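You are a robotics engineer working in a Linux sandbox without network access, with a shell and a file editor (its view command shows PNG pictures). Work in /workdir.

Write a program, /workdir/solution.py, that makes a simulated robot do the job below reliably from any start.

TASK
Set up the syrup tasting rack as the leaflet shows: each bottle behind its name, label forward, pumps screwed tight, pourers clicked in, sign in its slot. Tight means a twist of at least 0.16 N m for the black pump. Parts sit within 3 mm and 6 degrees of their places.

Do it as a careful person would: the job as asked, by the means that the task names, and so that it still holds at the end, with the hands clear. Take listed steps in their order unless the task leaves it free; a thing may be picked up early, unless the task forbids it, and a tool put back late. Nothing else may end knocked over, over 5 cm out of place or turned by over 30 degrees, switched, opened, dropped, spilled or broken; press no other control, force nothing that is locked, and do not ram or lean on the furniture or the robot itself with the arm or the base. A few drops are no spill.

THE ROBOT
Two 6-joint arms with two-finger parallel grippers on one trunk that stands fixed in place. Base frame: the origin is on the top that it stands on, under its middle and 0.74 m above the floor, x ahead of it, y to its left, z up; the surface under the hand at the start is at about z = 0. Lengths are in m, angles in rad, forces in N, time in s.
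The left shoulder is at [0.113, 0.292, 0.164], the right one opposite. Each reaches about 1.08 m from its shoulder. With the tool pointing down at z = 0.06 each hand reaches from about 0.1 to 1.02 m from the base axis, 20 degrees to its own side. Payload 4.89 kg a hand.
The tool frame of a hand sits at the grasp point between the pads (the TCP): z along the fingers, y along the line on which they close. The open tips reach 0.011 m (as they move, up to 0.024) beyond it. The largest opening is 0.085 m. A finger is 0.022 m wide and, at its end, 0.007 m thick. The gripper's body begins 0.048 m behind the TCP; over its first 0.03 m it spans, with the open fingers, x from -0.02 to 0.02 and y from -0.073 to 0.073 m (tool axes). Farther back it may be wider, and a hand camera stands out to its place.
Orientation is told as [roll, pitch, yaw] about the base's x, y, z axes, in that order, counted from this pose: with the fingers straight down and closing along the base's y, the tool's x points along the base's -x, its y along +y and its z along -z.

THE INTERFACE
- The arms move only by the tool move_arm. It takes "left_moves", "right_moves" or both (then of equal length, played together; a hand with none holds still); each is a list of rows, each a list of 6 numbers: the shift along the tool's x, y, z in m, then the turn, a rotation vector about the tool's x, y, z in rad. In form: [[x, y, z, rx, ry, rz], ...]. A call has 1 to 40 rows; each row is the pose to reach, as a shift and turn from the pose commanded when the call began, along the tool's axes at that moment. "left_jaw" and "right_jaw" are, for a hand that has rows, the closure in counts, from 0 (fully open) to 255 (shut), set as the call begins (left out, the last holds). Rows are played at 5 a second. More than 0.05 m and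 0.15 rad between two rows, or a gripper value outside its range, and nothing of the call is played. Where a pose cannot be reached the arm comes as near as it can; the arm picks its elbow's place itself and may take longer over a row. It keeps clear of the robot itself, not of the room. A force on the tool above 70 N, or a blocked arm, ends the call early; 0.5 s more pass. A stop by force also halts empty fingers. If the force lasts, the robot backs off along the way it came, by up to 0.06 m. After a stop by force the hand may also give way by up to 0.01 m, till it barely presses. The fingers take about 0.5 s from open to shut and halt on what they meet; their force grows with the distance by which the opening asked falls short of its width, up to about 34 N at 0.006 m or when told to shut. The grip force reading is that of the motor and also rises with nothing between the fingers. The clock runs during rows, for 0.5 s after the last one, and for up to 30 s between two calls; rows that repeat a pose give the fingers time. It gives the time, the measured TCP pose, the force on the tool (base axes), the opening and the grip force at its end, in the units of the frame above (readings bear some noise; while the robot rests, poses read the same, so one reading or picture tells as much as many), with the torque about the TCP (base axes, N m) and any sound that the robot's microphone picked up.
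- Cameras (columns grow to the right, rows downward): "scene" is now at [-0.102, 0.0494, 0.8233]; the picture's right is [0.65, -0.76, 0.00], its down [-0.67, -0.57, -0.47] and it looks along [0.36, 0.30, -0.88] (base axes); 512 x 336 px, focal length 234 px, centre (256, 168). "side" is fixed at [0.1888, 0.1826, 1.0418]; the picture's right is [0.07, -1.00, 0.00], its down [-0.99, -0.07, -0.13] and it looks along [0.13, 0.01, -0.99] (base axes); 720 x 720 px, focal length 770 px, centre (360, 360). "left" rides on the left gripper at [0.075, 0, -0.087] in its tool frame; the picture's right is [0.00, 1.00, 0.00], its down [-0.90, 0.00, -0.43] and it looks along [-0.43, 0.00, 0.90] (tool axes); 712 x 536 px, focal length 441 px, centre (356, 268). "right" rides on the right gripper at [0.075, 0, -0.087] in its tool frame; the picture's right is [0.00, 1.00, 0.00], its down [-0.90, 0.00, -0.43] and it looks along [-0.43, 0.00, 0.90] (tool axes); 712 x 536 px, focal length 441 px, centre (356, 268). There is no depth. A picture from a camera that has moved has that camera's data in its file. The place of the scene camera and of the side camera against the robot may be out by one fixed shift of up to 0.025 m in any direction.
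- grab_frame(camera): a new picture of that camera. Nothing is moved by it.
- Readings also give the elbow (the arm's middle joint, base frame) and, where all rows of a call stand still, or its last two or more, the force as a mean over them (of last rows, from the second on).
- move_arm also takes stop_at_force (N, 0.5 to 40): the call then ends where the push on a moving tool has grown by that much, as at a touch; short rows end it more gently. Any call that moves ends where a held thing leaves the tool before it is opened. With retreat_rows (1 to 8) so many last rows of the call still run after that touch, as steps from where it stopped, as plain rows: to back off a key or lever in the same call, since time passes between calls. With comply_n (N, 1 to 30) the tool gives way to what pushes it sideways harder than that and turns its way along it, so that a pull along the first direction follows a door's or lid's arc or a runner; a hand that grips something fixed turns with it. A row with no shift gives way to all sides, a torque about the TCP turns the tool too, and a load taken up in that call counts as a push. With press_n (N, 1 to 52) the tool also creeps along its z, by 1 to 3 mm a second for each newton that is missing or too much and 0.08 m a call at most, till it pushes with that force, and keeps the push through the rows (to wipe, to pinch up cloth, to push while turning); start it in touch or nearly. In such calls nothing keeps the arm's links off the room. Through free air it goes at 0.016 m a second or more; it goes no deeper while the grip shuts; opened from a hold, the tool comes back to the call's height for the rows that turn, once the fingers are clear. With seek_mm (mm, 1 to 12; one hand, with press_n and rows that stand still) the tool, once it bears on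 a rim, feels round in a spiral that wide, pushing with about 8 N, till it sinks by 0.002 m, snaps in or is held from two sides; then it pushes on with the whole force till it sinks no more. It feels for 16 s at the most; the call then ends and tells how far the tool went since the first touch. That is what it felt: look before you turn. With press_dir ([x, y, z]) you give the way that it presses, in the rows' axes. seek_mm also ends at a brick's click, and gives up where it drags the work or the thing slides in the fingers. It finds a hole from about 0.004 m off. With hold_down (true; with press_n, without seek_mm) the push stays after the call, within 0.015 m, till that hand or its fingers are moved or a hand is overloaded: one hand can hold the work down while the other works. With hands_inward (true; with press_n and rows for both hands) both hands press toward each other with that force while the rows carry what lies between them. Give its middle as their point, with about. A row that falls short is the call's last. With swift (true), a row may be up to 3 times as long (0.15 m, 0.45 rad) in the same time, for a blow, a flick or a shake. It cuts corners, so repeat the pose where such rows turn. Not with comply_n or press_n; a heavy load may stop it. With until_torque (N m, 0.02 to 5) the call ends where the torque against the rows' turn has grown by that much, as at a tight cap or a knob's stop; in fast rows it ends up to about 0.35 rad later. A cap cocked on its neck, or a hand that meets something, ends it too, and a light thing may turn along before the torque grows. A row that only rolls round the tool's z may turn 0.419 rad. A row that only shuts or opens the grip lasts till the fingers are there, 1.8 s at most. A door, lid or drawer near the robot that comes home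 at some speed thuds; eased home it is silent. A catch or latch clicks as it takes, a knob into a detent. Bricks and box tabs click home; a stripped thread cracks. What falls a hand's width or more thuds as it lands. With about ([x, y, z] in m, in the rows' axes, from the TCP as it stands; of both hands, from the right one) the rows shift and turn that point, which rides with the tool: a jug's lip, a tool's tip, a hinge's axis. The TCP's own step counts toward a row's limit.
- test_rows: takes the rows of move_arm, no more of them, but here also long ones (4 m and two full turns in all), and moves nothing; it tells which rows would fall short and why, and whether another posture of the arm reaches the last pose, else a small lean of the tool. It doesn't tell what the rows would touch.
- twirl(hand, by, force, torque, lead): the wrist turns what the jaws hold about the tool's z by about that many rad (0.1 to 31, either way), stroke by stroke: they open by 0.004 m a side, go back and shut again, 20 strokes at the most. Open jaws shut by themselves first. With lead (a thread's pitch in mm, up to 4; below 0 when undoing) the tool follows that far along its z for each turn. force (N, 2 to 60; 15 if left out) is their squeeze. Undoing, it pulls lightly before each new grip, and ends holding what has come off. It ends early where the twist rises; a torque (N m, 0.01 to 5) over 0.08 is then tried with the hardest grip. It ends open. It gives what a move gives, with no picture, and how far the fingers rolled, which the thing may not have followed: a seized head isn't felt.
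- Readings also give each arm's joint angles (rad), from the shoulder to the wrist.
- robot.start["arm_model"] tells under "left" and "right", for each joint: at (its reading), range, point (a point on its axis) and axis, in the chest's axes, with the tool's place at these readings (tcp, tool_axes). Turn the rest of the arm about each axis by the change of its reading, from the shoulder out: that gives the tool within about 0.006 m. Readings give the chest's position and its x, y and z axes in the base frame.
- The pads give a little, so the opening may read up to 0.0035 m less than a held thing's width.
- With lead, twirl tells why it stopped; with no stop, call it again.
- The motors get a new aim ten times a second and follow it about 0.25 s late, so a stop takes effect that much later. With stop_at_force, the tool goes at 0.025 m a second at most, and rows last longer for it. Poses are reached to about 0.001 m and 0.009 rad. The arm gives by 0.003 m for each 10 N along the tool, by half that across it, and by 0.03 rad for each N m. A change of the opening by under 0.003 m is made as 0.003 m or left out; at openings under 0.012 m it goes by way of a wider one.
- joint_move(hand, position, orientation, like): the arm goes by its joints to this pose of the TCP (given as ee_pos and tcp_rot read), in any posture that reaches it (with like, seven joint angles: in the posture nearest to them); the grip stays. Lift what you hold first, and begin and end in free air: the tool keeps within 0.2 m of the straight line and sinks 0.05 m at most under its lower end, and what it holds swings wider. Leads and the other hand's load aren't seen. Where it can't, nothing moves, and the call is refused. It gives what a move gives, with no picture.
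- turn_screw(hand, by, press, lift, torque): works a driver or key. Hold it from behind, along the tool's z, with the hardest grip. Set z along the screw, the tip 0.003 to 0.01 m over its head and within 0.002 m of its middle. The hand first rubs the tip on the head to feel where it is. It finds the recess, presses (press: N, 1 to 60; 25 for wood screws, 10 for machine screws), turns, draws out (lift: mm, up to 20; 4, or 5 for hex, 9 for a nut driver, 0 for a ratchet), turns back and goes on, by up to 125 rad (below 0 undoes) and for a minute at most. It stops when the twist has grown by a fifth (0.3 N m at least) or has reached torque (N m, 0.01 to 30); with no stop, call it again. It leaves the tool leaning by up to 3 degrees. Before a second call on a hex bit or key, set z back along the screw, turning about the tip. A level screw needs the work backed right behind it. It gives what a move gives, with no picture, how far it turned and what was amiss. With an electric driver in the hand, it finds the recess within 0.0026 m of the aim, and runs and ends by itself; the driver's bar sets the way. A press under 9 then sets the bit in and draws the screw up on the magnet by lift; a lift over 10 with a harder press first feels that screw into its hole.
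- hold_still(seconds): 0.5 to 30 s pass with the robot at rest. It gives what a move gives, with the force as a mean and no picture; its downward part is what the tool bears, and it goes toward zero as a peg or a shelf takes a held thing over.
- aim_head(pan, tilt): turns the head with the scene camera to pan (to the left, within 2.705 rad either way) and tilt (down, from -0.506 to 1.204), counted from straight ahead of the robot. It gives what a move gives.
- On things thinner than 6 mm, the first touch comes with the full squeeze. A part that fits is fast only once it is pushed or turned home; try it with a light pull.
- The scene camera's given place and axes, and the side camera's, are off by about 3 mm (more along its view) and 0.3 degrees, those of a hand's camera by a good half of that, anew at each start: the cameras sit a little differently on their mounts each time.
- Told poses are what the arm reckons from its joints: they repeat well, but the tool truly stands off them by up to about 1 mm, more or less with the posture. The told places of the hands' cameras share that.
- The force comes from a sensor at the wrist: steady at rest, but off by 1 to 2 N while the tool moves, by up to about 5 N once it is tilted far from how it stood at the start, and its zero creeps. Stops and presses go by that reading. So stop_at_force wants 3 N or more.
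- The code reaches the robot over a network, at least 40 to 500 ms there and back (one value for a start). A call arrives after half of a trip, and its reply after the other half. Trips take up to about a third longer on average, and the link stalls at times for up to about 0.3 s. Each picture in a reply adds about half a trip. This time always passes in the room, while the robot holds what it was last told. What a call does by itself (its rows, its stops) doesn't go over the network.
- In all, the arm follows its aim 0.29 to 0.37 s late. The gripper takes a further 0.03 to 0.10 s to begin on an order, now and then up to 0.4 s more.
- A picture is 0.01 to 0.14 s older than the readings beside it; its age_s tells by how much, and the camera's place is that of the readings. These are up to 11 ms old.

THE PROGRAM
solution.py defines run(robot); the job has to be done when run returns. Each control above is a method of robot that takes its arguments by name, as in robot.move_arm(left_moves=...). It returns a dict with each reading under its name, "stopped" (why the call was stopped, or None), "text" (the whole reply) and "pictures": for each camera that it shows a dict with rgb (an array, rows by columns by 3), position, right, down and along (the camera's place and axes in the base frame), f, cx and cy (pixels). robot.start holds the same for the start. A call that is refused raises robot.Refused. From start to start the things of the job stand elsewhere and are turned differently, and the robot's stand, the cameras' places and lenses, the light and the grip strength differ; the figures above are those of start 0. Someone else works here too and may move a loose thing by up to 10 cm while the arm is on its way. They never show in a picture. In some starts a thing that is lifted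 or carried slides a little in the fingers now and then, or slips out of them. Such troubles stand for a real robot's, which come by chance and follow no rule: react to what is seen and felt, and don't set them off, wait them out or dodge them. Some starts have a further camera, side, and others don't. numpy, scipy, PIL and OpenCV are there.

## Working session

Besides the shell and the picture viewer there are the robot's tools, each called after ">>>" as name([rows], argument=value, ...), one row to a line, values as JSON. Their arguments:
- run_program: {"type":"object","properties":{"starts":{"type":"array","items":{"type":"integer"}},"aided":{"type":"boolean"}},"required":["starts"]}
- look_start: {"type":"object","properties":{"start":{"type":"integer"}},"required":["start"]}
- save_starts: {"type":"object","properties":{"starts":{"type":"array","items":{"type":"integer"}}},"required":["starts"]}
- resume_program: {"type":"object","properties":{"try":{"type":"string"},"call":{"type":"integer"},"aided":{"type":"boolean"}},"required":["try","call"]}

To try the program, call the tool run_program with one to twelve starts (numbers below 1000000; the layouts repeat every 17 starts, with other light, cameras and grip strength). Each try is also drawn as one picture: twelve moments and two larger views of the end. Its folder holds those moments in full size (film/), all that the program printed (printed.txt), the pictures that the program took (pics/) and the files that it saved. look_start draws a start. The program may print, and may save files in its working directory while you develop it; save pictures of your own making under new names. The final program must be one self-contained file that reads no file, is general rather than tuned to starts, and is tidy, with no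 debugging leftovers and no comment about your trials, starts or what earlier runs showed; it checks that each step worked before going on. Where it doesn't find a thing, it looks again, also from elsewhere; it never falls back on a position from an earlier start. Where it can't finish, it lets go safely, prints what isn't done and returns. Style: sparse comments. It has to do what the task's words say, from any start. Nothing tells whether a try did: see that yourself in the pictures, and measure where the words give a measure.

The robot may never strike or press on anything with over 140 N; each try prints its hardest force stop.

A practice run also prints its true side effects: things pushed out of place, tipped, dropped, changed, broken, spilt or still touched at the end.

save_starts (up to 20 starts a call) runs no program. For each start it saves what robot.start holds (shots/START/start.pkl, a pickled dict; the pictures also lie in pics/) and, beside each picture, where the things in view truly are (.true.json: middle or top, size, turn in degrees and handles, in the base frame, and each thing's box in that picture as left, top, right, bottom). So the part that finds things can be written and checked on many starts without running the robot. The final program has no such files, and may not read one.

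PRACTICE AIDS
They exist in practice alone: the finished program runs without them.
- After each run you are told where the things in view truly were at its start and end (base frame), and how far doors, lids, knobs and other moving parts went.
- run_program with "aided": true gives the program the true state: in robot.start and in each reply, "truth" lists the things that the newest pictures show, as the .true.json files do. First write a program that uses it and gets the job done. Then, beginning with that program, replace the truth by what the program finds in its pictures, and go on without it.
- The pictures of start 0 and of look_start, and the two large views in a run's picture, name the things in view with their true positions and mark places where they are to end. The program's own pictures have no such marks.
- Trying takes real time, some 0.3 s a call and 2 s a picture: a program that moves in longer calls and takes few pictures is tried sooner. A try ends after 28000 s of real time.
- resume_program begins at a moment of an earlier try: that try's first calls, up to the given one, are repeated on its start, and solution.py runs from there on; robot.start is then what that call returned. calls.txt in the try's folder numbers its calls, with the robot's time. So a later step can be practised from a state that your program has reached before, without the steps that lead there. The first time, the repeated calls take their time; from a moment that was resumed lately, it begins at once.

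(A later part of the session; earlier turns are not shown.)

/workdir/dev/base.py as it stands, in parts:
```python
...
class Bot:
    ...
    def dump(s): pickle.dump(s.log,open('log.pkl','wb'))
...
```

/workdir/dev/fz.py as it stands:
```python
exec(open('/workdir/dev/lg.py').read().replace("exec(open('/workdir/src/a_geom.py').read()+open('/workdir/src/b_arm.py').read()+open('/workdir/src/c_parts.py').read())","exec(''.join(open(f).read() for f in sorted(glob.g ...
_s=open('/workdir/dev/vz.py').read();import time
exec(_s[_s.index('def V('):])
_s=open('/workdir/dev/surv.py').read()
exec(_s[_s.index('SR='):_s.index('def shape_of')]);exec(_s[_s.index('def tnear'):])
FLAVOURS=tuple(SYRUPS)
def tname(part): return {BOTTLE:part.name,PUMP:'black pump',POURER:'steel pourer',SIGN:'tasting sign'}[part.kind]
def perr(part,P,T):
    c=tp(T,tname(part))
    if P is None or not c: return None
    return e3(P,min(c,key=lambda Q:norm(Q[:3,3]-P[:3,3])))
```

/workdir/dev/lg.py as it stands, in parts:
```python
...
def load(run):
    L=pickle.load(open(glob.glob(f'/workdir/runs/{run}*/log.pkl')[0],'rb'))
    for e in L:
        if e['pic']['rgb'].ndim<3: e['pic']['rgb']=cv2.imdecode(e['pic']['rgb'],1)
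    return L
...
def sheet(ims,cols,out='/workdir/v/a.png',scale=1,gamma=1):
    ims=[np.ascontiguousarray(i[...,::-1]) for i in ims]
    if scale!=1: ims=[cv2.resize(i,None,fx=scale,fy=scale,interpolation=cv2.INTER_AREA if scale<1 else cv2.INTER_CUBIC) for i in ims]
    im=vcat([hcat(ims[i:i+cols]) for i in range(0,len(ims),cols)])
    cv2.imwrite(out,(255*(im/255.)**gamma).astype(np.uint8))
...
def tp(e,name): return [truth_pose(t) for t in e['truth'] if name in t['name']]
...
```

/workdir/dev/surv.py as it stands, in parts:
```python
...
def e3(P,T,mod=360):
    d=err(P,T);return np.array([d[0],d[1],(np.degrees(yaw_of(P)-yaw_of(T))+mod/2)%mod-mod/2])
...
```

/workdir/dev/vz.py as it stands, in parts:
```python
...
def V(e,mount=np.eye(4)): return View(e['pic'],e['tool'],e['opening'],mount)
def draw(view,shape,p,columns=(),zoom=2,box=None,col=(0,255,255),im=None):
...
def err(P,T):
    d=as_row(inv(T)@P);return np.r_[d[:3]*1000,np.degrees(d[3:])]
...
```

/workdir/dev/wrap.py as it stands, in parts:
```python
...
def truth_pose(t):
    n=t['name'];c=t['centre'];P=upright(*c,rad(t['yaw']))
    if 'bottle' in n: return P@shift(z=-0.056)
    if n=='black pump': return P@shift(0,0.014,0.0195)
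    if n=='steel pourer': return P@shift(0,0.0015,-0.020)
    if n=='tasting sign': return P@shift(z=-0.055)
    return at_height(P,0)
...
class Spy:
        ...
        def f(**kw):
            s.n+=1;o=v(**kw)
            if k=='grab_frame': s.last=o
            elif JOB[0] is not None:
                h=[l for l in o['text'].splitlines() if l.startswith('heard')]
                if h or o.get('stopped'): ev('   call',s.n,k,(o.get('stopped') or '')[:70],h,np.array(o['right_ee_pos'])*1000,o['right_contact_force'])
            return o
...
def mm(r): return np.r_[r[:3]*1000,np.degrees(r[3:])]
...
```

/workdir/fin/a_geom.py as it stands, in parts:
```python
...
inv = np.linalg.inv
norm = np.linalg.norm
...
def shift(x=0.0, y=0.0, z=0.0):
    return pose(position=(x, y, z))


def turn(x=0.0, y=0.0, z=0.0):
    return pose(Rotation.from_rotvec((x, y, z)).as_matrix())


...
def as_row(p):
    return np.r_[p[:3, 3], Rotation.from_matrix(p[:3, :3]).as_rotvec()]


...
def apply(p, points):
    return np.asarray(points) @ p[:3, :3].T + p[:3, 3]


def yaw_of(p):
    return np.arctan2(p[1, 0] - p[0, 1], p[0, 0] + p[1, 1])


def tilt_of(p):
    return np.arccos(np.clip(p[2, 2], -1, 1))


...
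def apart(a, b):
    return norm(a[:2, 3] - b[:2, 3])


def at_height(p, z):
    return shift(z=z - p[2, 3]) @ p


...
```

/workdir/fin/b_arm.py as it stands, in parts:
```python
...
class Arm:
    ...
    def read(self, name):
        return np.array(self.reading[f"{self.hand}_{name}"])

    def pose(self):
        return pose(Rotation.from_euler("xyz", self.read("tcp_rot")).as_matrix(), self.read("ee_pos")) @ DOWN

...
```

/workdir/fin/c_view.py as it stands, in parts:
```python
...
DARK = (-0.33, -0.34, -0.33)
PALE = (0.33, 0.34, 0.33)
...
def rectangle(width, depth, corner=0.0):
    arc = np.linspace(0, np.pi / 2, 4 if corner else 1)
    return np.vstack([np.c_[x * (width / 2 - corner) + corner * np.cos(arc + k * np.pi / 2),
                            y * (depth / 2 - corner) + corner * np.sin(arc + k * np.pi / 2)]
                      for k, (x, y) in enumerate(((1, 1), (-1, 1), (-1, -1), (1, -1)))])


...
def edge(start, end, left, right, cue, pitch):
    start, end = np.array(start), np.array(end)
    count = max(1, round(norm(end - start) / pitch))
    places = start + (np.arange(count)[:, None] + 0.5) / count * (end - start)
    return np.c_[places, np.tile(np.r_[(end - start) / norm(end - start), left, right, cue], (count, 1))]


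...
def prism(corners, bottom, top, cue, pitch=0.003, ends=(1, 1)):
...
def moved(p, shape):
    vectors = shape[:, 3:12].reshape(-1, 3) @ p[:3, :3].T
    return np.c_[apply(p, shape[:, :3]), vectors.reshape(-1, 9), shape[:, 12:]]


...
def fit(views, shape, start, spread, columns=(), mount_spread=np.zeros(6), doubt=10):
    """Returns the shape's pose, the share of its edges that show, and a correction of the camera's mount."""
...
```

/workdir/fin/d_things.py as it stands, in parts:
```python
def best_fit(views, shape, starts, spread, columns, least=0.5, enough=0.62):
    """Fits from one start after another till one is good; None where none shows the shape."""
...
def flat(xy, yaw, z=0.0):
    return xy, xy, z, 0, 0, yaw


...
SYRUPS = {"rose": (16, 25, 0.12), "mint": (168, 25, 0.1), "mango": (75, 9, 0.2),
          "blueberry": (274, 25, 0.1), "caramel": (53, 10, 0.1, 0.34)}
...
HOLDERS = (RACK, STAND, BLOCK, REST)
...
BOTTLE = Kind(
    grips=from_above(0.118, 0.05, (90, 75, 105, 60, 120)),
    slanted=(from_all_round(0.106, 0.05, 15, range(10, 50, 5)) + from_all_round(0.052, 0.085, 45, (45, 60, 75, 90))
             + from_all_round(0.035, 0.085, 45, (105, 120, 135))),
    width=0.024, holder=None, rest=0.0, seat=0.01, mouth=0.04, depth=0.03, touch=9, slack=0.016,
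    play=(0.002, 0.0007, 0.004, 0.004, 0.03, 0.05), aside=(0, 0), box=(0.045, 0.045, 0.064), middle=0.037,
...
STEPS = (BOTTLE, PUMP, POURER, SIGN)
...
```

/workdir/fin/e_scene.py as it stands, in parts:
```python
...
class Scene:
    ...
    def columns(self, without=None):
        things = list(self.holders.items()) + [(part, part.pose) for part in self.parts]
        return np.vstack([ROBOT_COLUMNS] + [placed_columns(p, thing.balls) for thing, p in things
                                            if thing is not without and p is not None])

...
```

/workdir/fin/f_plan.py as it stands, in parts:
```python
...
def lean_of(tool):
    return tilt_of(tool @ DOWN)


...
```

```bash
cd /workdir && cat dev/lg.py; echo ------; sed -n '/^def V(/,$p' dev/vz.py; echo -----; sed -n '/^SR=/,/def shape_of/p;/def tnear/,$p' dev/surv.py; echo ----; cat dev/t_hold.py; cat dev/hold_set.py
```

```text
import cv2,pickle,numpy as np,glob,os,sys
def load(run):
    L=pickle.load(open(glob.glob(f'/workdir/runs/{run}*/log.pkl')[0],'rb'))
    for e in L:
        if e['pic']['rgb'].ndim<3: e['pic']['rgb']=cv2.imdecode(e['pic']['rgb'],1)
    return L
def hcat(ims):
    H=max(i.shape[0] for i in ims);return np.hstack([np.pad(i,((0,H-i.shape[0]),(0,4),(0,0))) for i in ims])
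def vcat(ims):
    W=max(i.shape[1] for i in ims);return np.vstack([np.pad(i,((0,4),(0,W-i.shape[1]),(0,0))) for i in ims])
def sheet(ims,cols,out='/workdir/v/a.png',scale=1,gamma=1):
    ims=[np.ascontiguousarray(i[...,::-1]) for i in ims]
    if scale!=1: ims=[cv2.resize(i,None,fx=scale,fy=scale,interpolation=cv2.INTER_AREA if scale<1 else cv2.INTER_CUBIC) for i in ims]
    im=vcat([hcat(ims[i:i+cols]) for i in range(0,len(ims),cols)])
    cv2.imwrite(out,(255*(im/255.)**gamma).astype(np.uint8))
exec(open('/workdir/src/a_geom.py').read()+open('/workdir/src/b_arm.py').read()+open('/workdir/src/c_parts.py').read())
def truth_pose(t):
    n=t['name'];c=t['centre'];P=upright(*c,rad(t['yaw']))
    if 'bottle' in n: return P@shift(z=-0.056)
    if n=='black pump': return P@shift(0,0.014,0.0195)
    if n=='steel pourer': return P@shift(0,0.0015,-0.020)
    if n=='tasting sign': return P@shift(z=-0.055)
    if n=='pump stand': return at_height(P,0)@turn(z=np.pi/2)
    return at_height(P,0)
def tp(e,name): return [truth_pose(t) for t in e['truth'] if name in t['name']]
def proj(p,X):
    d=np.asarray(X)-p['position'];z=d@p['along']
    return np.stack([p['cx']+p['f']*(d@p['right'])/z,p['cy']+p['f']*(d@p['down'])/z],-1)-0.5
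RUNS=[os.path.basename(d) for d in sorted(glob.glob('/workdir/runs/01[3-6]_*'))]
def loadtag(run,tags,cam='right'):
    L=[e for e in pickle.load(open(glob.glob(f'/workdir/runs/{run}*/log.pkl')[0],'rb')) if e['tag'] in tags and e['cam']==cam]
    for e in L: e['pic']['rgb']=cv2.imdecode(e['pic']['rgb'],1)
    return L
------
def V(e,mount=np.eye(4)): return View(e['pic'],e['tool'],e['opening'],mount)
def draw(view,shape,p,columns=(),zoom=2,box=None,col=(0,255,255),im=None):
    if im is None: im=cv2.resize(np.clip(view.image[...,:3]*170,0,255).astype(np.uint8),None,fx=zoom,fy=zoom,interpolation=cv2.INTER_CUBIC)
    s=moved(p,shape);tc=view.camera[:3,3]-s[:,:3]
    l,r=((s[:,k:k+3]*tc).sum(1)>0 for k in(6,9));s=s[l!=r];s=s[~view.hidden(s[:,:3],columns)]
    uv=view.project(s[:,:3]);ok=view.sample(uv[None])[1][0] if len(uv) else []
    for u in uv[ok]:
        x,y=((u+.5)*zoom-.5).round().astype(int);im[max(y-zoom//3,0):y+1,max(x-zoom//3,0):x+1]=col
    if box is not None:
        c=((view.project(p[:3,3]+(0,0,box[2]))+.5)*zoom).astype(int);im=np.pad(im,((2000,2000),(2000,2000),(0,0)))[c[1]+2000-box[1]*zoom:c[1]+2000+box[1]*zoom,c[0]+2000-box[0]*zoom:c[0]+2000+box[0]*zoom].copy()
    return im
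def err(P,T):
    d=as_row(inv(T)@P);return np.r_[d[:3]*1000,np.degrees(d[3:])]
np.set_printoptions(precision=1,suppress=True,linewidth=170)
def ortho(view,P,z,x0,x1,y0,y1,res,grid=True):
    X,Y=np.meshgrid(np.arange(x0,x1,res),np.arange(y1,y0,-res))
    rgb,ok=view.sample(view.project(apply(P,np.dstack([X,Y,0*X+z]))))
    im=np.clip(255*(rgb*0.7*(0.6+0.4*ok[...,None]))**0.7,0,255).astype(np.uint8)
    if grid:
        for x in np.arange(np.ceil(x0*100),x1*100):
            for y in np.arange(np.ceil(y0*100),y1*100):
                i,j=round((y1-y/100)/res),round((x/100-x0)/res);im[i:i+2,j:j+2]=(255,0,0) if x and y else (0,0,255)
    return im
-----
SR=[r for r in RUNS if r[:3] in('015','016')]
def truth_all(L):
    T={}
    for e in L:
        for t in e['truth']: T[(t['name'],tuple(t['centre']))]=t
    return dict(truth=list(T.values()))
MOUNT=(.002,.002,.003,.004,.004,.004)
def calib(r):
    f=f'/workdir/cache/{r}.pkl'
    if not os.path.exists(f):
        views=[V(e) for e in loadtag(r,['survey'])]
        R,s=scan([(chart(views,.04,is_wood),slab(.44,.08,POCKETS,.052))],.48,rad(np.arange(0,360,3)),[])
        R,q,m=fit(views,RACK_SHAPE,R,(.003,.003,0,0,0,.02))
        R,q,m=fit(views,RACK_SHAPE,R,(.001,.001,0,0,0,.003),mount_spread=MOUNT)
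        pickle.dump((R,m),open(f,'wb'))
    return pickle.load(open(f,'rb'))
def e3(P,T,mod=360):
    d=err(P,T);return np.array([d[0],d[1],(np.degrees(yaw_of(P)-yaw_of(T))+mod/2)%mod-mod/2])
def nearest(e,name): 
    c=tp(e,name);return min(c,key=lambda P:norm(P[:3,3]-e['tool'][:3,3])) if c else None
def tune(make,params,items,rounds=4,step=.0002):
    "items: (view,pose,spread,extra,columns)"
    params=dict(params);items=[list(i) for i in items]
    def val(pr):
        cache={};s=0
        for v,P,sp,x,cols in items:
            if x not in cache: cache[x]=make(x,**pr)
            c=gather(v,cache[x],P,cols,1)[0]
            s+=np.sqrt(c[:,1]).mean() if len(c) else 0
        return s/len(items)
    for k in range(rounds):
        for it in items: it[1]=fit(it[0],make(it[3],**params),it[1],it[2],it[4])[0]
        best=val(params)
        for n in params:
            for sgn in(1,-1):
                for j in range(15):
                    t=dict(params);t[n]+=sgn*step;v=val(t)
                    if v>best: best,params=v,t
                    else: break
        print(round(best,4),{n:round(float(v)*1000,1) for n,v in params.items()},flush=True)
    return params
def shape_of(n): return np.vstack([LABEL_SHAPE,SYRUP_SHAPES[n]]) if n in FLAVOURS else {'black pump':PUMP_SHAPE,'steel pourer':POURER_SHAPE,'tasting sign':SIGN_SHAPE}[n]
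def tnear(e,n): return min([t for t in e['truth'] if n in t['name']],key=lambda t:norm(np.array(t['centre'])-e['tool'][:3,3]))
----
exec(open('dev/fz.py').read())
S=pickle.load(open('cache/holds.pkl','rb'));out={}
for s in S:
    part=[p for p in Scene().parts if p.name==s['name']][0];v=V(s,s['mount']) if s['pic']['rgb'].ndim==3 else None
    if v is None: s['pic']['rgb']=cv2.imdecode(s['pic']['rgb'],1);v=V(s,s['mount'])
    tool,sh,_=fit([v],moved(inv(s['grip']),part.hanging),v.tool,part.kind.play);P=tool@inv(s['grip'])
    d=v.tool[:3,:3].T@(apply(P,s['off'])-s['t']['centre'])*1000
    out.setdefault(STEPS.index(part.kind),[]).append(np.r_[abs(d),abs(np.degrees(tilt_of(P))-s['t']['tilt']),abs(np.degrees(wrap(yaw_of(P)-rad(s['t']['yaw']))))%180,100*sh])
for k,a in sorted(out.items()):
    a=np.array(a);a[:,4]=np.minimum(a[:,4],180-a[:,4]);print(k,len(a),'median',np.median(a,0),'max',a.max(0)[:5],'least share',a[:,5].min().round())
R={}
for d in sorted(glob.glob('runs/02[23]_*')):
    L=load(os.path.basename(d))
    for e in L:
        if e['tag'] in('insert','inspect'):
            sc=Scene();sc.holders={h:e['holders'][n] for h,n in zip(HOLDERS,('rack','pump stand','pourer block','sign rest')) if n in e['holders']}
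            for p in sc.parts: p.pose=e['poses'][p.name]
            v=V(e,e['mount']);f=lambda s:fit([v],RACK.shape,sc.holders[RACK]@s,flat(.0015,.004),sc.columns(RACK))[1]
            R.setdefault((e['tag'],e['part'].split()[-1] if e['part'].split()[-1] in('pump','pourer','sign') else 'bottle'),[]).append([f(shift()),f(shift(x=.03)),f(shift(y=.02))])
for k,a in R.items(): a=100*np.array(a);print(k,'true',np.percentile(a[:,0],[0,10,50]),'along',np.percentile(a[:,1],[50,100]),'across',np.percentile(a[:,2],[50,100]))
exec(open('dev/fz.py').read())
S=[]
for d in sorted(glob.glob('runs/02[2-9]_*/log.pkl')+glob.glob('runs/03*/log.pkl')):
    L=pickle.load(open(d,'rb'))
    for i,e in enumerate(L):
        if e['tag']=='insert':
            part=[p for p in Scene().parts if p.name==e['held']][0]
            c=[t for t in e['truth'] if tname(part) in t['name'] and 'block' not in t['name']]
            if not c: continue
            N=e['tool']@inv(e['grip'])
            t=min(c,key=lambda t:norm(truth_pose(t)[:3,3]-N[:3,3]))
            off=(inv(truth_pose(t))@shift(*t['centre']))[:3,3]
            dd=e['tool'][:3,:3].T@(np.array(t['centre'])-apply(N,off))*1000
            dy=np.degrees(wrap(rad(t['yaw'])-yaw_of(N)));tl=np.degrees(np.arccos(N[2,2]))
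            S.append(dict(run=d.split('/')[1],i=i,name=part.name,pic=e['pic'],tool=e['tool'],opening=e['opening'],mount=e['mount'],grip=e['grip'],t=t,off=off,dd=dd,tl=tl))
            if norm(dd)>2.5 or abs(t['tilt']-tl)>1.6 or abs(dy)>3: print(S[-1]['run'],i,part.name,dd,'yaw %.1f'%dy,'tilt',t['tilt'],'nominal %.1f'%tl)
pickle.dump(S,open('cache/holds.pkl','wb'));print(len(S))
for r in RUNS:
    L=pickle.load(open(f'runs/{r}/log.pkl','rb'));g=None
    for e in L:
        if e['cam']!='right' or e['tag'] not in('gripped','over'): continue
        c=[t for t in e['truth'] if e['part'] in t['name']]
        if not c: continue
        t=min(c,key=lambda t:norm(np.array(t['centre'])-e['tool'][:3,3]+(0,0,.03)))
        loc=apply(inv(e['tool']),t['centre'])*1000;y=t['yaw']-np.degrees(yaw_of(e['tool']@DOWN));tl=np.degrees(np.arccos(-e['tool'][2,2]))
        if e['tag']=='gripped': g=(loc,y,tl)
        elif g and g[2]<5:
            dy=(y-g[1]+180)%360-180
            if norm(loc-g[0])>2.5 or abs(t['tilt']-tl)>1.6 or abs(dy)>3: print(r,e['part'],loc-g[0],'yaw %.1f'%dy,'tilt',t['tilt'],'nominal %.1f'%tl)
```

```bash
cd /workdir && cat > /tmp/a.py <<'E'
exec(open('dev/fz.py').read())
L=load('026_start114');ims=[]
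part=Scene().parts[-1]
for i in (97,98,101):
    e=L[i];v=V(e,e['mount'])
    t=[t for t in e['truth'] if t['name']=='tasting sign'][0];P=truth_pose(t)
    print(i,t['centre'],t['tilt'],t['yaw'],mm(as_row(inv(v.tool)@P@e['grip'])) if 0 else as_row(inv(v.tool)@P@e['grip'])[:3]*1000)
    im=draw(v,part.whole,P,zoom=1);ims.append(im)
sheet(ims,3,scale=0.8)
E
python /tmp/a.py
```

```text
97 [0.191, -0.014, 0.061] 0 -142.0 [-0.5 -0.8 81. ]
98 [0.089, 0.054, 0.104] 0 -134.0 [-0.5  0.1  5.3]
101 [0.089, 0.054, 0.102] 2 -134.0 [-2.4 -0.4  5.4]
```

View /workdir/v/a.png

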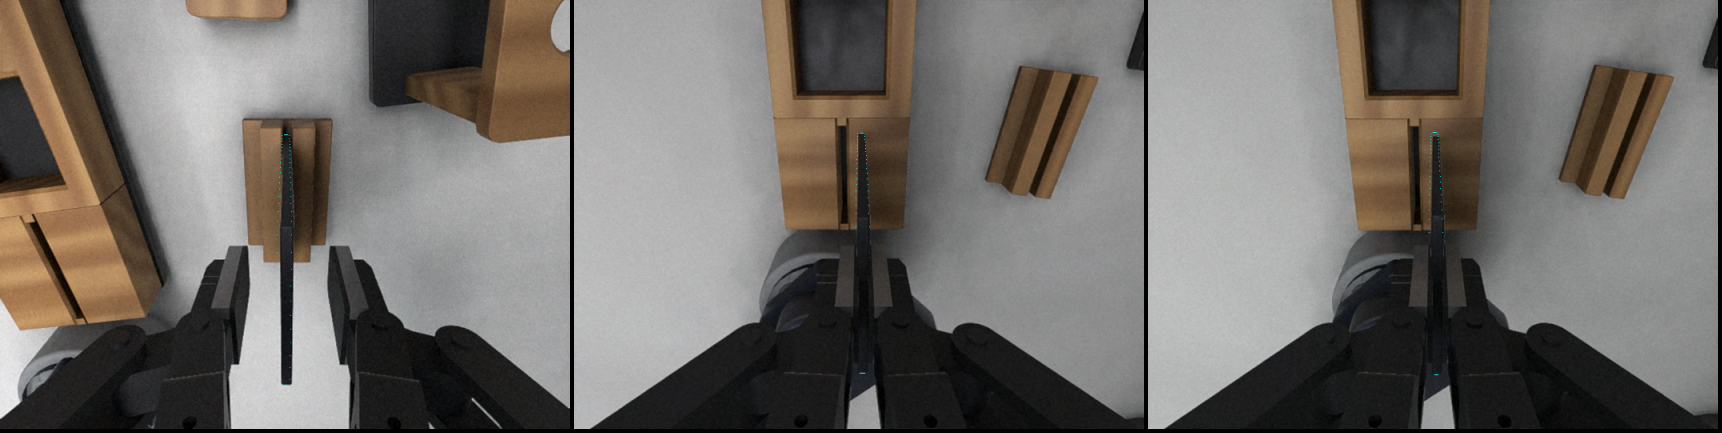

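```bash
cd /workdir && cat > /tmp/a.py <<'E'
exec(open('dev/fz.py').read())
S=[]
for d in sorted(glob.glob('runs/02[2-9]_*/log.pkl')):
    L=pickle.load(open(d,'rb'))
    for i,e in enumerate(L):
        if e['tag'] in('insert','check_hold') and e['held']=='sign':
            e['run']=d.split('/')[1];e['i']=i;S.append(e)
pickle.dump(S,open('cache/signs.pkl','wb'))
ims=[]
for e in S:
    rgb=cv2.imdecode(e['pic']['rgb'],1);e['pic']['rgb']=rgb;v=V(e,e['mount'])
    t=[t for t in e['truth'] if t['name']=='tasting sign'][0];P=truth_pose(t)
    d=apply(inv(v.tool),t['centre'])-apply(inv(e['grip']),(0,0,.055))
    print(e['run'],e['i'],d*1000,t['tilt'])
    im=np.clip(255*(v.image[120:536,326:386,:3]*1.6)**.7,0,255).astype(np.uint8);ims.append(im)
sheet(ims,len(ims))
E
python /tmp/a.py
```

```text
022_start111 53 [-1.3  0.6  0.1] 0
022_start112 58 [-0.8 -0.5 -1. ] 0
023_start113 137 [-0.2  0.2 -0.3] 0
023_start116 51 [-0.1 -0.4  0.2] 0
023_start117 51 [ 0.1  0.5 -0. ] 0
023_start118 53 [-0.6  0.1  0. ] 0
023_start119 108 [0.7 0.1 0. ] 0
023_start120 51 [-1.6  0.5 -0.7] 0
026_start114 98 [-0.5  0.1  5.3] 0
026_start114 99 [-0.7  0.1  5.2] 2
026_start114 100 [-0.9  0.1  5.7] 2
026_start114 101 [-1.5 -0.6  5.4] 2
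026_start114 102 [-1.2  0.2  4.8] 2
026_start114 103 [-1.4 -0.4  4.5] 2
026_start114 104 [-1.  -0.1  4.3] 3
026_start114 105 [-1.5 -0.5  4.8] 5
026_start115 59 [-0.7  0.6 -0.3] 0
026_start129 59 [-0.3 -0.4 -0.2] 0
026_start130 60 [-1.4  0.2 -0.4] 0
026_start131 74 [-0.7  0.8 -0.7] 0
026_start132 59 [-0.2  0.1  0.3] 0
```

View /workdir/v/a.png

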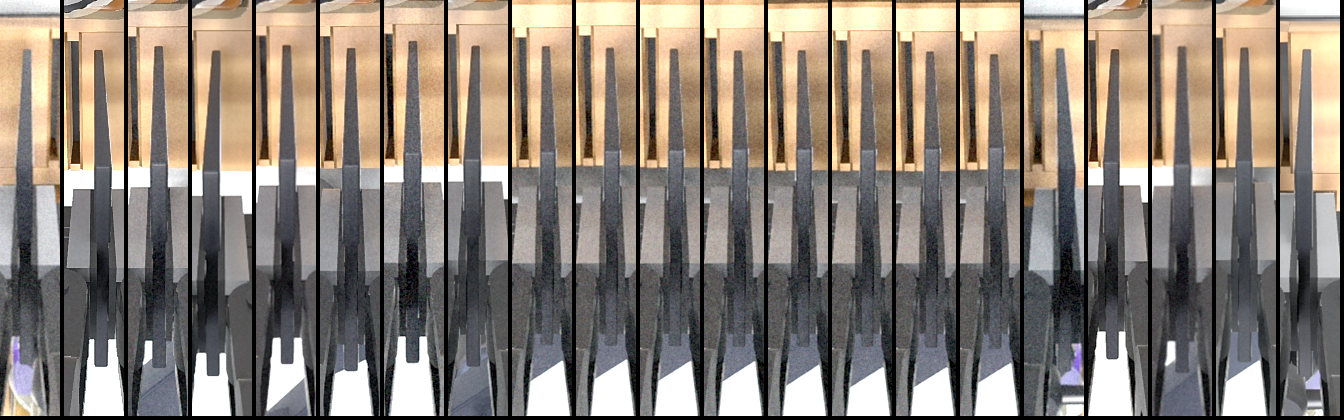

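```bash
cd /workdir && cat > dev/t_sign.py <<'E'
exec(open('dev/fz.py').read())
S=pickle.load(open('cache/signs.pkl','rb'))
body=prism(rectangle(0.064,0.004),0.0,0.11,DARK,0.006)
def corner(x,z,faces,cue=DARK): return edge((x,-0.001,z),(x,0.001,z),*faces,cue,0.0002)
low=np.vstack([corner(0.032,0.0,((1,0,0),(0,0,-1))),corner(-0.032,0.0,((0,0,-1),(-1,0,0)))])
high=np.vstack([corner(0.032,0.11,((0,0,1),(1,0,0))),corner(-0.032,0.11,((-1,0,0),(0,0,1)))])
top=np.vstack([corner(0.032,0.11,((0,0,1),(0,0,0)),PALE),corner(-0.032,0.11,((0,0,0),(0,0,1)),PALE)])
def topf(e):
    s=np.sign(inv(e['grip'])[0,0]);return top[:10] if s>0 else top[10:]
variants={'cur':(lambda e:np.vstack([body,low,high]),(0.002,0.0005,0.003,0.004,0.02,0.005),[0]),
 'top':(lambda e:np.vstack([body,low,high,topf(e)]),(0.002,0.0005,0.003,0.004,0.02,0.005),[0]),
 'top3':(lambda e:np.vstack([body,low,high,topf(e)]),(0.0015,0.0005,0.002,0.004,0.02,0.005),[0,.004,.008]),
 'cur3':(lambda e:np.vstack([body,low,high]),(0.0015,0.0005,0.002,0.004,0.02,0.005),[0,.004,.008]),
 'tight':(lambda e:np.vstack([body,low,high]),(0.001,0.0005,0.0005,0.004,0.02,0.005),None),
 'tightlow':(lambda e:np.vstack([body,low]),(0.001,0.0005,0.0005,0.004,0.02,0.005),None),
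}
for e in S: e['pic']['rgb']=cv2.imdecode(e['pic']['rgb'],1)
for name,(mk,play,zs) in variants.items():
    out=[]
    for e in S:
        t=[t for t in e['truth'] if t['name']=='tasting sign'][0]
        v=V(e,e['mount']);d=apply(inv(v.tool),t['centre'])-apply(inv(e['grip']),(0,0,.055))
        if t['tilt']>1 and zs: continue
        for sl in((0,.004,.009) if d[2]<.003 and zs else(0,)):
            shape=moved(inv(e['grip']),mk(e))
            starts=[v.tool@shift(z=z-sl) for z in zs] if zs else [v.tool@shift(z=d[2])]
            tool=best_fit([v],shape,starts,play,(),least=.2,enough=1.0)
            P=tool@inv(e['grip']);dd=v.tool[:3,:3].T@(apply(P,(0,0,0.0 if t['tilt']<1 else .055))-np.array(t['centre'])+(0,0,.055*(t['tilt']<1)))*1000
            out.append(np.r_[dd,np.degrees(tilt_of(P))-t['tilt']])
    a=abs(np.array(out));print(name,len(a),'median',np.median(a,0),'90%',np.percentile(a,90,0),'max',a.max(0),'mean',np.mean(out,0))
E
python dev/t_sign.py
```

```text
cur 40 median [0.9 0.5 1.  0.7] 90% [2.  0.9 8.  1.3] max [ 3.1  1.8 10.5  1.9] mean [ 0.7 -0.2 -2.1  0.7]
top 40 median [0.8 0.5 0.8 0.4] 90% [1.9 0.9 8.1 1.3] max [ 3.1  1.8 10.5  1.8] mean [ 0.7 -0.2 -2.1  0.5]
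top3 40 median [0.5 0.6 0.6 0.2] 90% [0.9 0.9 2.7 0.6] max [ 3.1  1.7 10.3  1.8] mean [ 0.4 -0.2 -0.3  0.3]
cur3 40 median [0.5 0.6 0.6 0.6] 90% [0.9 0.9 1.4 1. ] max [2.1 1.7 8.4 1.5] mean [ 0.4 -0.2 -0.1  0.5]
tight 21 median [0.4 0.5 0.3 0.3] 90% [0.9 0.9 0.4 0.6] max [1.  1.7 0.7 1.2] mean [0.1 0.  0.1 0.2]
tightlow 21 median [0.4 0.5 0.1 0.3] 90% [1.1 0.9 0.1 0.6] max [1.3 1.7 0.3 1.2] mean [0.  0.  0.1 0.1]
```

```bash
cd /workdir && cat >> dev/fz.py <<'E'
HN=('rack','pump stand','pourer block','sign rest')
def scene_of(e):
    sc=Scene();sc.holders={h:e['holders'][n] for h,n in zip(HOLDERS,HN) if n in e['holders']};sc.mount=e['mount'];sc.calibrated=True
    for p in sc.parts: p.pose=e['poses'][p.name]
    return sc
def part_of(sc,name): return [p for p in sc.parts if p.name==name][0]
def rawlog(run): return pickle.load(open(glob.glob(f'/workdir/runs/{run}*/log.pkl')[0],'rb'))
def VV(e):
    if e['pic']['rgb'].ndim<3: e['pic']['rgb']=cv2.imdecode(e['pic']['rgb'],1)
    return V(e,e['mount'])
def runs(pat): return [d.split('/')[-2] for d in sorted(glob.glob(f'/workdir/runs/{pat}*/log.pkl'))]
E
cat > /tmp/a.py <<'E'
exec(open('dev/fz.py').read())
ims=[]
for r in runs('02[2-6]'):
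    for i,e in enumerate(rawlog(r)):
        if e['part']=='sign' and e['tag'] in('inspect','take'):
            sc=scene_of(e);part=part_of(sc,'sign');v=VV(e)
            T=tp(e,'tasting sign')
            if not T or part.pose is None: continue
            T=T[0];T=T if np.cos(yaw_of(T)-yaw_of(part.pose))>0 else T@turn(z=np.pi)
            p,s,_=fit([v],part.shape,part.pose,flat(.003,.03),sc.columns(part))
            p2,s2,_=fit([v],part.shape,at_height(part.pose,T[2,3]),flat(.003,.03),sc.columns(part))
            s3=fit([v],part.shape,part.pose@shift(y=.02),flat(.003,.03),sc.columns(part))[1]
            print(r,i,e['tag'],'start',err(part.pose,T)[:3],'share %.2f'%s,e3(p,T),'z-true %.2f'%s2,e3(p2,T),'off %.2f'%s3)
            if s<.55: ims.append(draw(v,part.shape,p,sc.columns(part),zoom=2,box=(70,130,.06)))
if ims: sheet(ims[:6],6)
E
python /tmp/a.py
```

```text
022_start111 51 take start [1.3 1.5 0. ] share 0.56 [ 1.5  0.9 -0.3] z-true 0.56 [ 1.5  0.9 -0.3] off 0.27
022_start111 52 take start [1.5 0.9 0. ] share 0.60 [ 1.5  0.8 -0.2] z-true 0.60 [ 1.5  0.8 -0.2] off 0.21
022_start111 54 inspect start [ 0.9  0.9 -0.2] share 0.79 [ 0.  -0.3  0.6] z-true 0.79 [-0.1 -0.3  0.6] off 0.17
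022_start112 56 take start [-0.7 -0.   0. ] share 0.66 [-1.   0.9 -0.3] z-true 0.66 [-1.   0.9 -0.3] off 0.24
022_start112 57 take start [-1.   0.9  0. ] share 0.67 [-0.7  0.3  0.6] z-true 0.67 [-0.7  0.3  0.6] off 0.29
022_start112 59 inspect start [-0.7  0.3 -0.6] share 0.79 [-1.8  1.1 -1.5] z-true 0.79 [-2.1  1.1 -1.4] off 0.14
023_start113 127 take start [0.2 1.5 0. ] share 0.68 [-0.3  0.2  0.4] z-true 0.68 [-0.3  0.2  0.4] off 0.26
023_start113 128 take start [-0.3  0.2  0. ] share 0.75 [-0.1 -0.   0.5] z-true 0.75 [-0.1 -0.   0.5] off 0.32
023_start113 135 take start [0.1 1.3 0. ] share 0.82 [-0.4  0.   0.7] z-true 0.82 [-0.4  0.   0.7] off 0.37
023_start113 136 take start [-0.4  0.   0. ] share 0.78 [-0.5 -0.3  0.7] z-true 0.78 [-0.5 -0.3  0.7] off 0.27
023_start113 138 inspect start [ 0.3  0.1 -0.4] share 0.58 [-0.5 -0.6  1.9] z-true 0.58 [-0.7 -0.6  1.9] off 0.17
023_start116 49 take start [0.4 0.1 0. ] share 0.66 [-0.2 -0.5  0.8] z-true 0.66 [-0.2 -0.5  0.8] off 0.17
023_start116 50 take start [-0.2 -0.5  0. ] share 0.80 [ 0.5 -0.4  0.4] z-true 0.80 [ 0.5 -0.4  0.4] off 0.28
023_start116 52 inspect start [ 0.5 -0.1 -0.5] share 0.78 [ 0.2  0.  -0.1] z-true 0.78 [-0.1  0.  -0.1] off 0.14
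023_start117 49 take start [ 0.1 -0.1 -0. ] share 0.62 [-0.2 -0.8  1.2] z-true 0.62 [-0.2 -0.8  1.2] off 0.32
023_start117 50 take start [-0.2 -0.8 -0. ] share 0.73 [ 0.  -0.5  1.1] z-true 0.73 [ 0.  -0.5  1.1] off 0.28
023_start117 52 inspect start [ 0.  -0.8 -0.4] share 0.80 [-0.3 -1.1  1.9] z-true 0.80 [-0.5 -1.1  1.9] off 0.14
023_start118 51 take start [ 1.2  0.6 -0. ] share 0.68 [-0.   0.6  0.3] z-true 0.68 [-0.   0.6  0.3] off 0.25
023_start118 52 take start [-0.   0.6 -0. ] share 0.69 [0.3 0.6 0. ] z-true 0.69 [0.3 0.6 0. ] off 0.32
023_start118 54 inspect start [ 1.1  0.4 -0.8] share 0.63 [0.8 0.  2. ] z-true 0.63 [0.3 0.  2. ] off 0.16
023_start119 106 take start [0.2 0.9 0. ] share 0.68 [-0.2  0.1  0.4] z-true 0.68 [-0.2  0.1  0.4] off 0.38
023_start119 107 take start [-0.2  0.1  0. ] share 0.69 [0.3 0.2 0.3] z-true 0.69 [0.3 0.2 0.3] off 0.32
023_start119 109 inspect start [ 0.7 -0.1 -0.1] share 0.80 [ 0.2 -0.8  1.9] z-true 0.80 [ 0.1 -0.8  1.9] off 0.16
023_start120 49 take start [-0.4  0.  -0. ] share 0.82 [-1.4 -0.6 -0.1] z-true 0.82 [-1.4 -0.6 -0.1] off 0.25
023_start120 50 take start [-1.4 -0.6 -0. ] share 0.75 [-1.2 -0.5  0.2] z-true 0.75 [-1.2 -0.5  0.2] off 0.28
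023_start120 52 inspect start [ 0.1 -0.7 -0.6] share 0.78 [-0.3 -0.3  1. ] z-true 0.78 [-0.6 -0.3  1. ] off 0.17
026_start114 96 take start [ 0.2 -0.4 -0. ] share 0.64 [-0.2  0.6  0.5] z-true 0.64 [-0.2  0.6  0.5] off 0.28
026_start114 97 take start [-0.2  0.6 -0. ] share 0.73 [-0.1  0.7  0.4] z-true 0.73 [-0.1  0.7  0.4] off 0.34
026_start115 57 take start [ 0.6 -0.2  0. ] share 0.79 [-0.1 -0.2  0.4] z-true 0.79 [-0.1 -0.2  0.4] off 0.36
026_start115 58 take start [-0.1 -0.2  0. ] share 0.76 [-0.3 -0.4  0.6] z-true 0.76 [-0.3 -0.4  0.6] off 0.28
026_start115 60 inspect start [ 0.9 -1.1  1.4] share 0.65 [-0.9  0.3 -0.4] z-true 0.65 [-0.   0.3 -0.4] off 0.16
026_start129 57 take start [-0.  -0.6  0. ] share 0.70 [-1.2 -0.3  0.7] z-true 0.70 [-1.2 -0.3  0.7] off 0.21
026_start129 58 take start [-1.2 -0.3  0. ] share 0.75 [-1.1  0.1  0.5] z-true 0.75 [-1.1  0.1  0.5] off 0.30
026_start129 60 inspect start [ 0.  -0.5 -0.6] share 0.60 [-0.2 -0.7  0.2] z-true 0.60 [-0.5 -0.7  0.2] off 0.15
026_start130 58 take start [-0.1  0.2  0. ] share 0.64 [-0.8  0.5  0.4] z-true 0.64 [-0.8  0.5  0.4] off 0.19
026_start130 59 take start [-0.8  0.5  0. ] share 0.68 [-0.2  0.4  0.2] z-true 0.68 [-0.2  0.4  0.2] off 0.31
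026_start130 61 inspect start [-0.   0.4 -0.1] share 0.77 [-0.7  0.1  1.8] z-true 0.77 [-0.7  0.1  1.8] off 0.14
026_start131 72 take start [-1.   0.5  0. ] share 0.68 [-0.9 -0.1  0.7] z-true 0.68 [-0.9 -0.1  0.7] off 0.34
026_start131 73 take start [-0.9 -0.1  0. ] share 0.67 [-0.9  0.   0.7] z-true 0.67 [-0.9  0.   0.7] off 0.33
026_start131 75 inspect start [-1.1  0.1  1.7] share 0.43 [-1.6 -0.3  1.3] z-true 0.50 [-0.5 -0.4  1.4] off 0.15
026_start131 82 inspect start [-0.8  1.4 -0. ] share 0.56 [ 0.2 -0.2  1. ] z-true 0.56 [ 0.2 -0.2  1. ] off 0.14
026_start132 57 take start [0.6 0.3 0. ] share 0.57 [0.4 0.3 0.4] z-true 0.57 [0.4 0.3 0.4] off 0.37
026_start132 58 take start [0.4 0.3 0. ] share 0.60 [-0.1  0.4  0.2] z-true 0.60 [-0.1  0.4  0.2] off 0.25
026_start132 60 inspect start [-0.1  0.6  0.5] share 0.58 [-0.1  0.4 -1.4] z-true 0.58 [ 0.2  0.4 -1.4] off 0.16
```

```bash
cd /workdir && cat > /tmp/a.py <<'E'
exec(open('dev/fz.py').read())
ims=[];out=[]
for r in runs('026'):
    for i,e in enumerate(rawlog(r)):
        if e['part'] in SYRUPS and e['tag']=='take':
            sc=scene_of(e);part=part_of(sc,e['part']);v=VV(e)
            T=tp(e,e['part'])
            if not T or part.pose is None: continue
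            fits=[fit([v],shape,part.pose,flat(0.003,0.05),sc.columns(part))[:2] for shape in (part.syrup,part.shape)]
            s=max(f[1] for f in fits);low=v.tool[2,3]<.15;ln=np.degrees(lean_of(v.tool))
            out.append((s,low,ln))
            if s<.5: print(r,i,e['part'],'z %.3f lean %.0f'%(v.tool[2,3],ln),[(round(f[1],2),e3(f[0],T[0],90)) for f in fits])
            if s<.4 and len(ims)<2 and (not ims or '131' in r): ims.append(draw(v,part.shape,fits[1][0],sc.columns(part),zoom=1))
a=np.array(out);print(np.percentile(a[a[:,1]==0,0],[0,10,50])*100,np.percentile(a[a[:,1]==1,0],[0,10,50])*100)
if ims: sheet(ims[:6],6,scale=.8)
E
python /tmp/a.py
```

```text
026_start114 22 caramel z 0.200 lean 10 [(np.float64(0.47), array([-0.6, -0.3, -0.7])), (np.float64(0.48), array([-0.7, -0.7, -1.3]))]
026_start114 23 caramel z 0.119 lean 10 [(np.float64(0.3), array([-0.2, -0.2, -1.1])), (np.float64(0.36), array([ 0.5, -1.3, -3.2]))]
026_start114 30 caramel z 0.199 lean 10 [(np.float64(0.46), array([-0.7, -0.3, -0.7])), (np.float64(0.47), array([-0.8, -0.7, -1.5]))]
026_start114 31 caramel z 0.118 lean 10 [(np.float64(0.32), array([-0.4, -0.4, -0.9])), (np.float64(0.36), array([ 0.4, -1.8, -3.6]))]
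026_start114 38 caramel z 0.199 lean 10 [(np.float64(0.45), array([-0.3, -0.4, -0.6])), (np.float64(0.45), array([-0.4, -0.8, -1.5]))]
026_start114 39 caramel z 0.118 lean 10 [(np.float64(0.3), array([-0.2, -0.1, -1. ])), (np.float64(0.37), array([ 0.6, -1.6, -3.5]))]
026_start114 46 caramel z 0.199 lean 10 [(np.float64(0.45), array([-0.7, -0.2, -0.3])), (np.float64(0.47), array([-0.8, -0.6, -1.2]))]
026_start114 47 caramel z 0.118 lean 10 [(np.float64(0.29), array([-0.2, -0.4, -0.8])), (np.float64(0.34), array([ 0.6, -1.7, -3.4]))]
026_start114 54 caramel z 0.199 lean 10 [(np.float64(0.46), array([-0.6, -0.3, -0.6])), (np.float64(0.49), array([-0.7, -0.8, -1.3]))]
026_start114 55 caramel z 0.118 lean 10 [(np.float64(0.33), array([-0.1, -0.4, -0.9])), (np.float64(0.37), array([-0.2, -0.9, -0.9]))]
026_start114 62 caramel z 0.199 lean 10 [(np.float64(0.46), array([-0.5, -0.4, -0.4])), (np.float64(0.46), array([-0.6, -0.7, -1.5]))]
026_start114 63 caramel z 0.118 lean 10 [(np.float64(0.33), array([-0.1, -0.2, -0.9])), (np.float64(0.39), array([-0.2, -0.6, -0.9]))]
026_start114 70 caramel z 0.198 lean 10 [(np.float64(0.45), array([-0.8, -0.3, -0.4])), (np.float64(0.44), array([-0.8, -0.7, -1.3]))]
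026_start114 71 caramel z 0.118 lean 10 [(np.float64(0.32), array([-0.1, -0.4, -0.8])), (np.float64(0.34), array([ 0.6, -1.5, -2.9]))]
026_start115 18 caramel z 0.200 lean 0 [(np.float64(0.42), array([-0.4, -0.4,  0.6])), (np.float64(0.5), array([-0.4, -0.3,  0.4]))]
026_start130 10 mint z 0.200 lean 0 [(np.float64(0.43), array([-0.9, -0.5,  0.2])), (np.float64(0.25), array([-0.3, -0.5,  1.2]))]
026_start130 23 blueberry z 0.198 lean 15 [(np.float64(0.5), array([-1. ,  0.2, -0.1])), (np.float64(0.5), array([-1. ,  0.2, -0.1]))]
026_start130 24 blueberry z 0.118 lean 15 [(np.float64(0.41), array([-1. , -0.1,  0.1])), (np.float64(0.41), array([-1. , -0.1,  0.1]))]
026_start131 22 caramel z 0.199 lean 10 [(np.float64(0.49), array([ 0.7,  0.3, -0.2])), (np.float64(0.46), array([ 0.6, -0.1, -0.8]))]
026_start131 23 caramel z 0.119 lean 10 [(np.float64(0.33), array([ 1. ,  0.3, -0.4])), (np.float64(0.39), array([ 0.9, -0.3, -1.1]))]
026_start131 30 caramel z 0.199 lean 10 [(np.float64(0.49), array([ 0.7,  0.1, -0.1])), (np.float64(0.48), array([ 0.6, -0.3, -1.2]))]
026_start131 31 caramel z 0.118 lean 10 [(np.float64(0.33), array([ 0.8,  0.2, -0.2])), (np.float64(0.41), array([ 0.8, -0.4, -0.6]))]
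026_start132 18 caramel z 0.201 lean 0 [(np.float64(0.45), array([-0.2, -0.5,  0.7])), (np.float64(0.5), array([-0.1, -0.4,  0.6]))]
[43.  46.8 64.8] [34.2 37.1 67.1]
```

View /workdir/v/a.png

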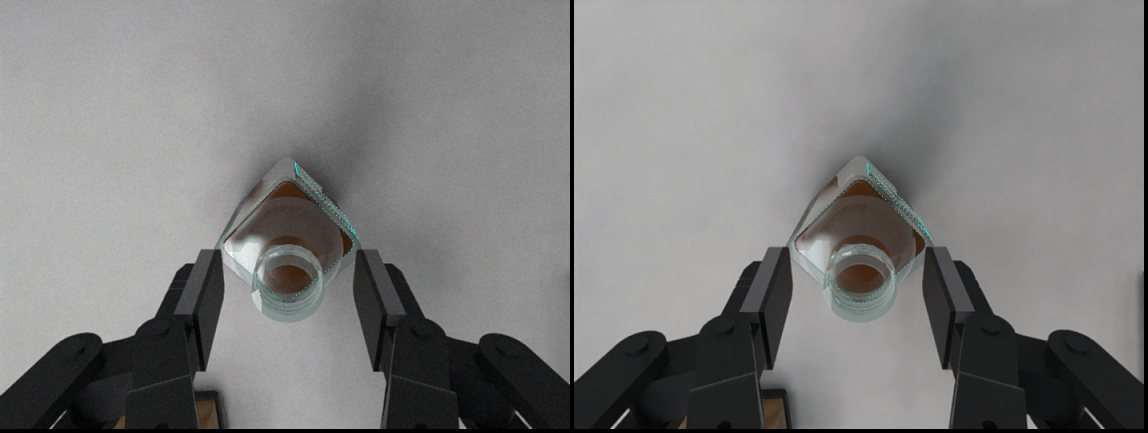

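```bash
cd /workdir && cat > dev/t_re.py <<'E'
exec(open('dev/fz.py').read())
rng=np.random.default_rng(0);R={}
for r in runs('02[236]'):
    for i,e in enumerate(rawlog(r)):
        if e['part'] and e['tag'] in('take','inspect') and e['part']!='sign':
            sc=scene_of(e);part=part_of(sc,e['part'])
            T=tp(e,tname(part));T=[t for t in T if part.pose is not None and norm(t[:3,3]-part.pose[:3,3])<.006]
            if not T or not part.standing: continue
            v=VV(e);cols=sc.columns(part)
            def sh(P):
                fs=[fit([v],shape,P,flat(0.003,0.05),cols)[:2] for shape in ((part.syrup,part.shape) if part.kind is BOTTLE else (part.shape,))]
                return max(fs,key=lambda f:f[1])
            p,s=sh(part.pose);fa=[]
            for d in(.012,.02,.035):
                a=rng.uniform(0,6.3);q,f=sh(shift(d*np.cos(a),d*np.sin(a))@part.pose@turn(z=rng.normal()*.2))
                fa.append(f if apart(q,p)>.004 else 0)
            R.setdefault((STEPS.index(part.kind),e['tag'],e['tool'][2,3]<.17),[]).append([s]+fa)
for k,a in sorted(R.items()):
    a=100*np.array(a);print(k,len(a),'true',np.percentile(a[:,0],[0,5,20,50]),'false',np.percentile(a[:,1:],[50,80,95,100]))
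E
time python dev/t_re.py
```

```text
(0, 'inspect', np.False_) 76 true [58.8 60.  68.1 74.3] false [25.2 38.2 48.5 64.7]
(0, 'take', np.False_) 99 true [43.  46.6 56.3 65.3] false [16.3 27.8 37.4 66.3]
(0, 'take', np.True_) 97 true [34.2 37.2 58.  70.1] false [15.7 28.7 40.6 54.8]
(1, 'inspect', np.False_) 57 true [71.2 77.7 78.9 79.8] false [12.9 31.7 53.8 60. ]
(1, 'take', np.False_) 41 true [72.9 73.6 75.2 76.2] false [13.3 28.4 52.  56.7]
(1, 'take', np.True_) 41 true [53.1 57.6 63.2 66.2] false [15.5 27.  37.2 39.9]
(2, 'inspect', np.False_) 26 true [59.6 66.1 72.1 74.8] false [23.  40.  48.3 59.8]
(2, 'take', np.False_) 36 true [17.2 20.2 61.8 64.6] false [18.  37.4 54.9 59.9]
(2, 'take', np.True_) 27 true [65.2 69.1 71.5 73. ] false [25.3 35.9 55.7 70.9]
real	1m17.530s
user	2m33.403s
sys	0m0.308s
```

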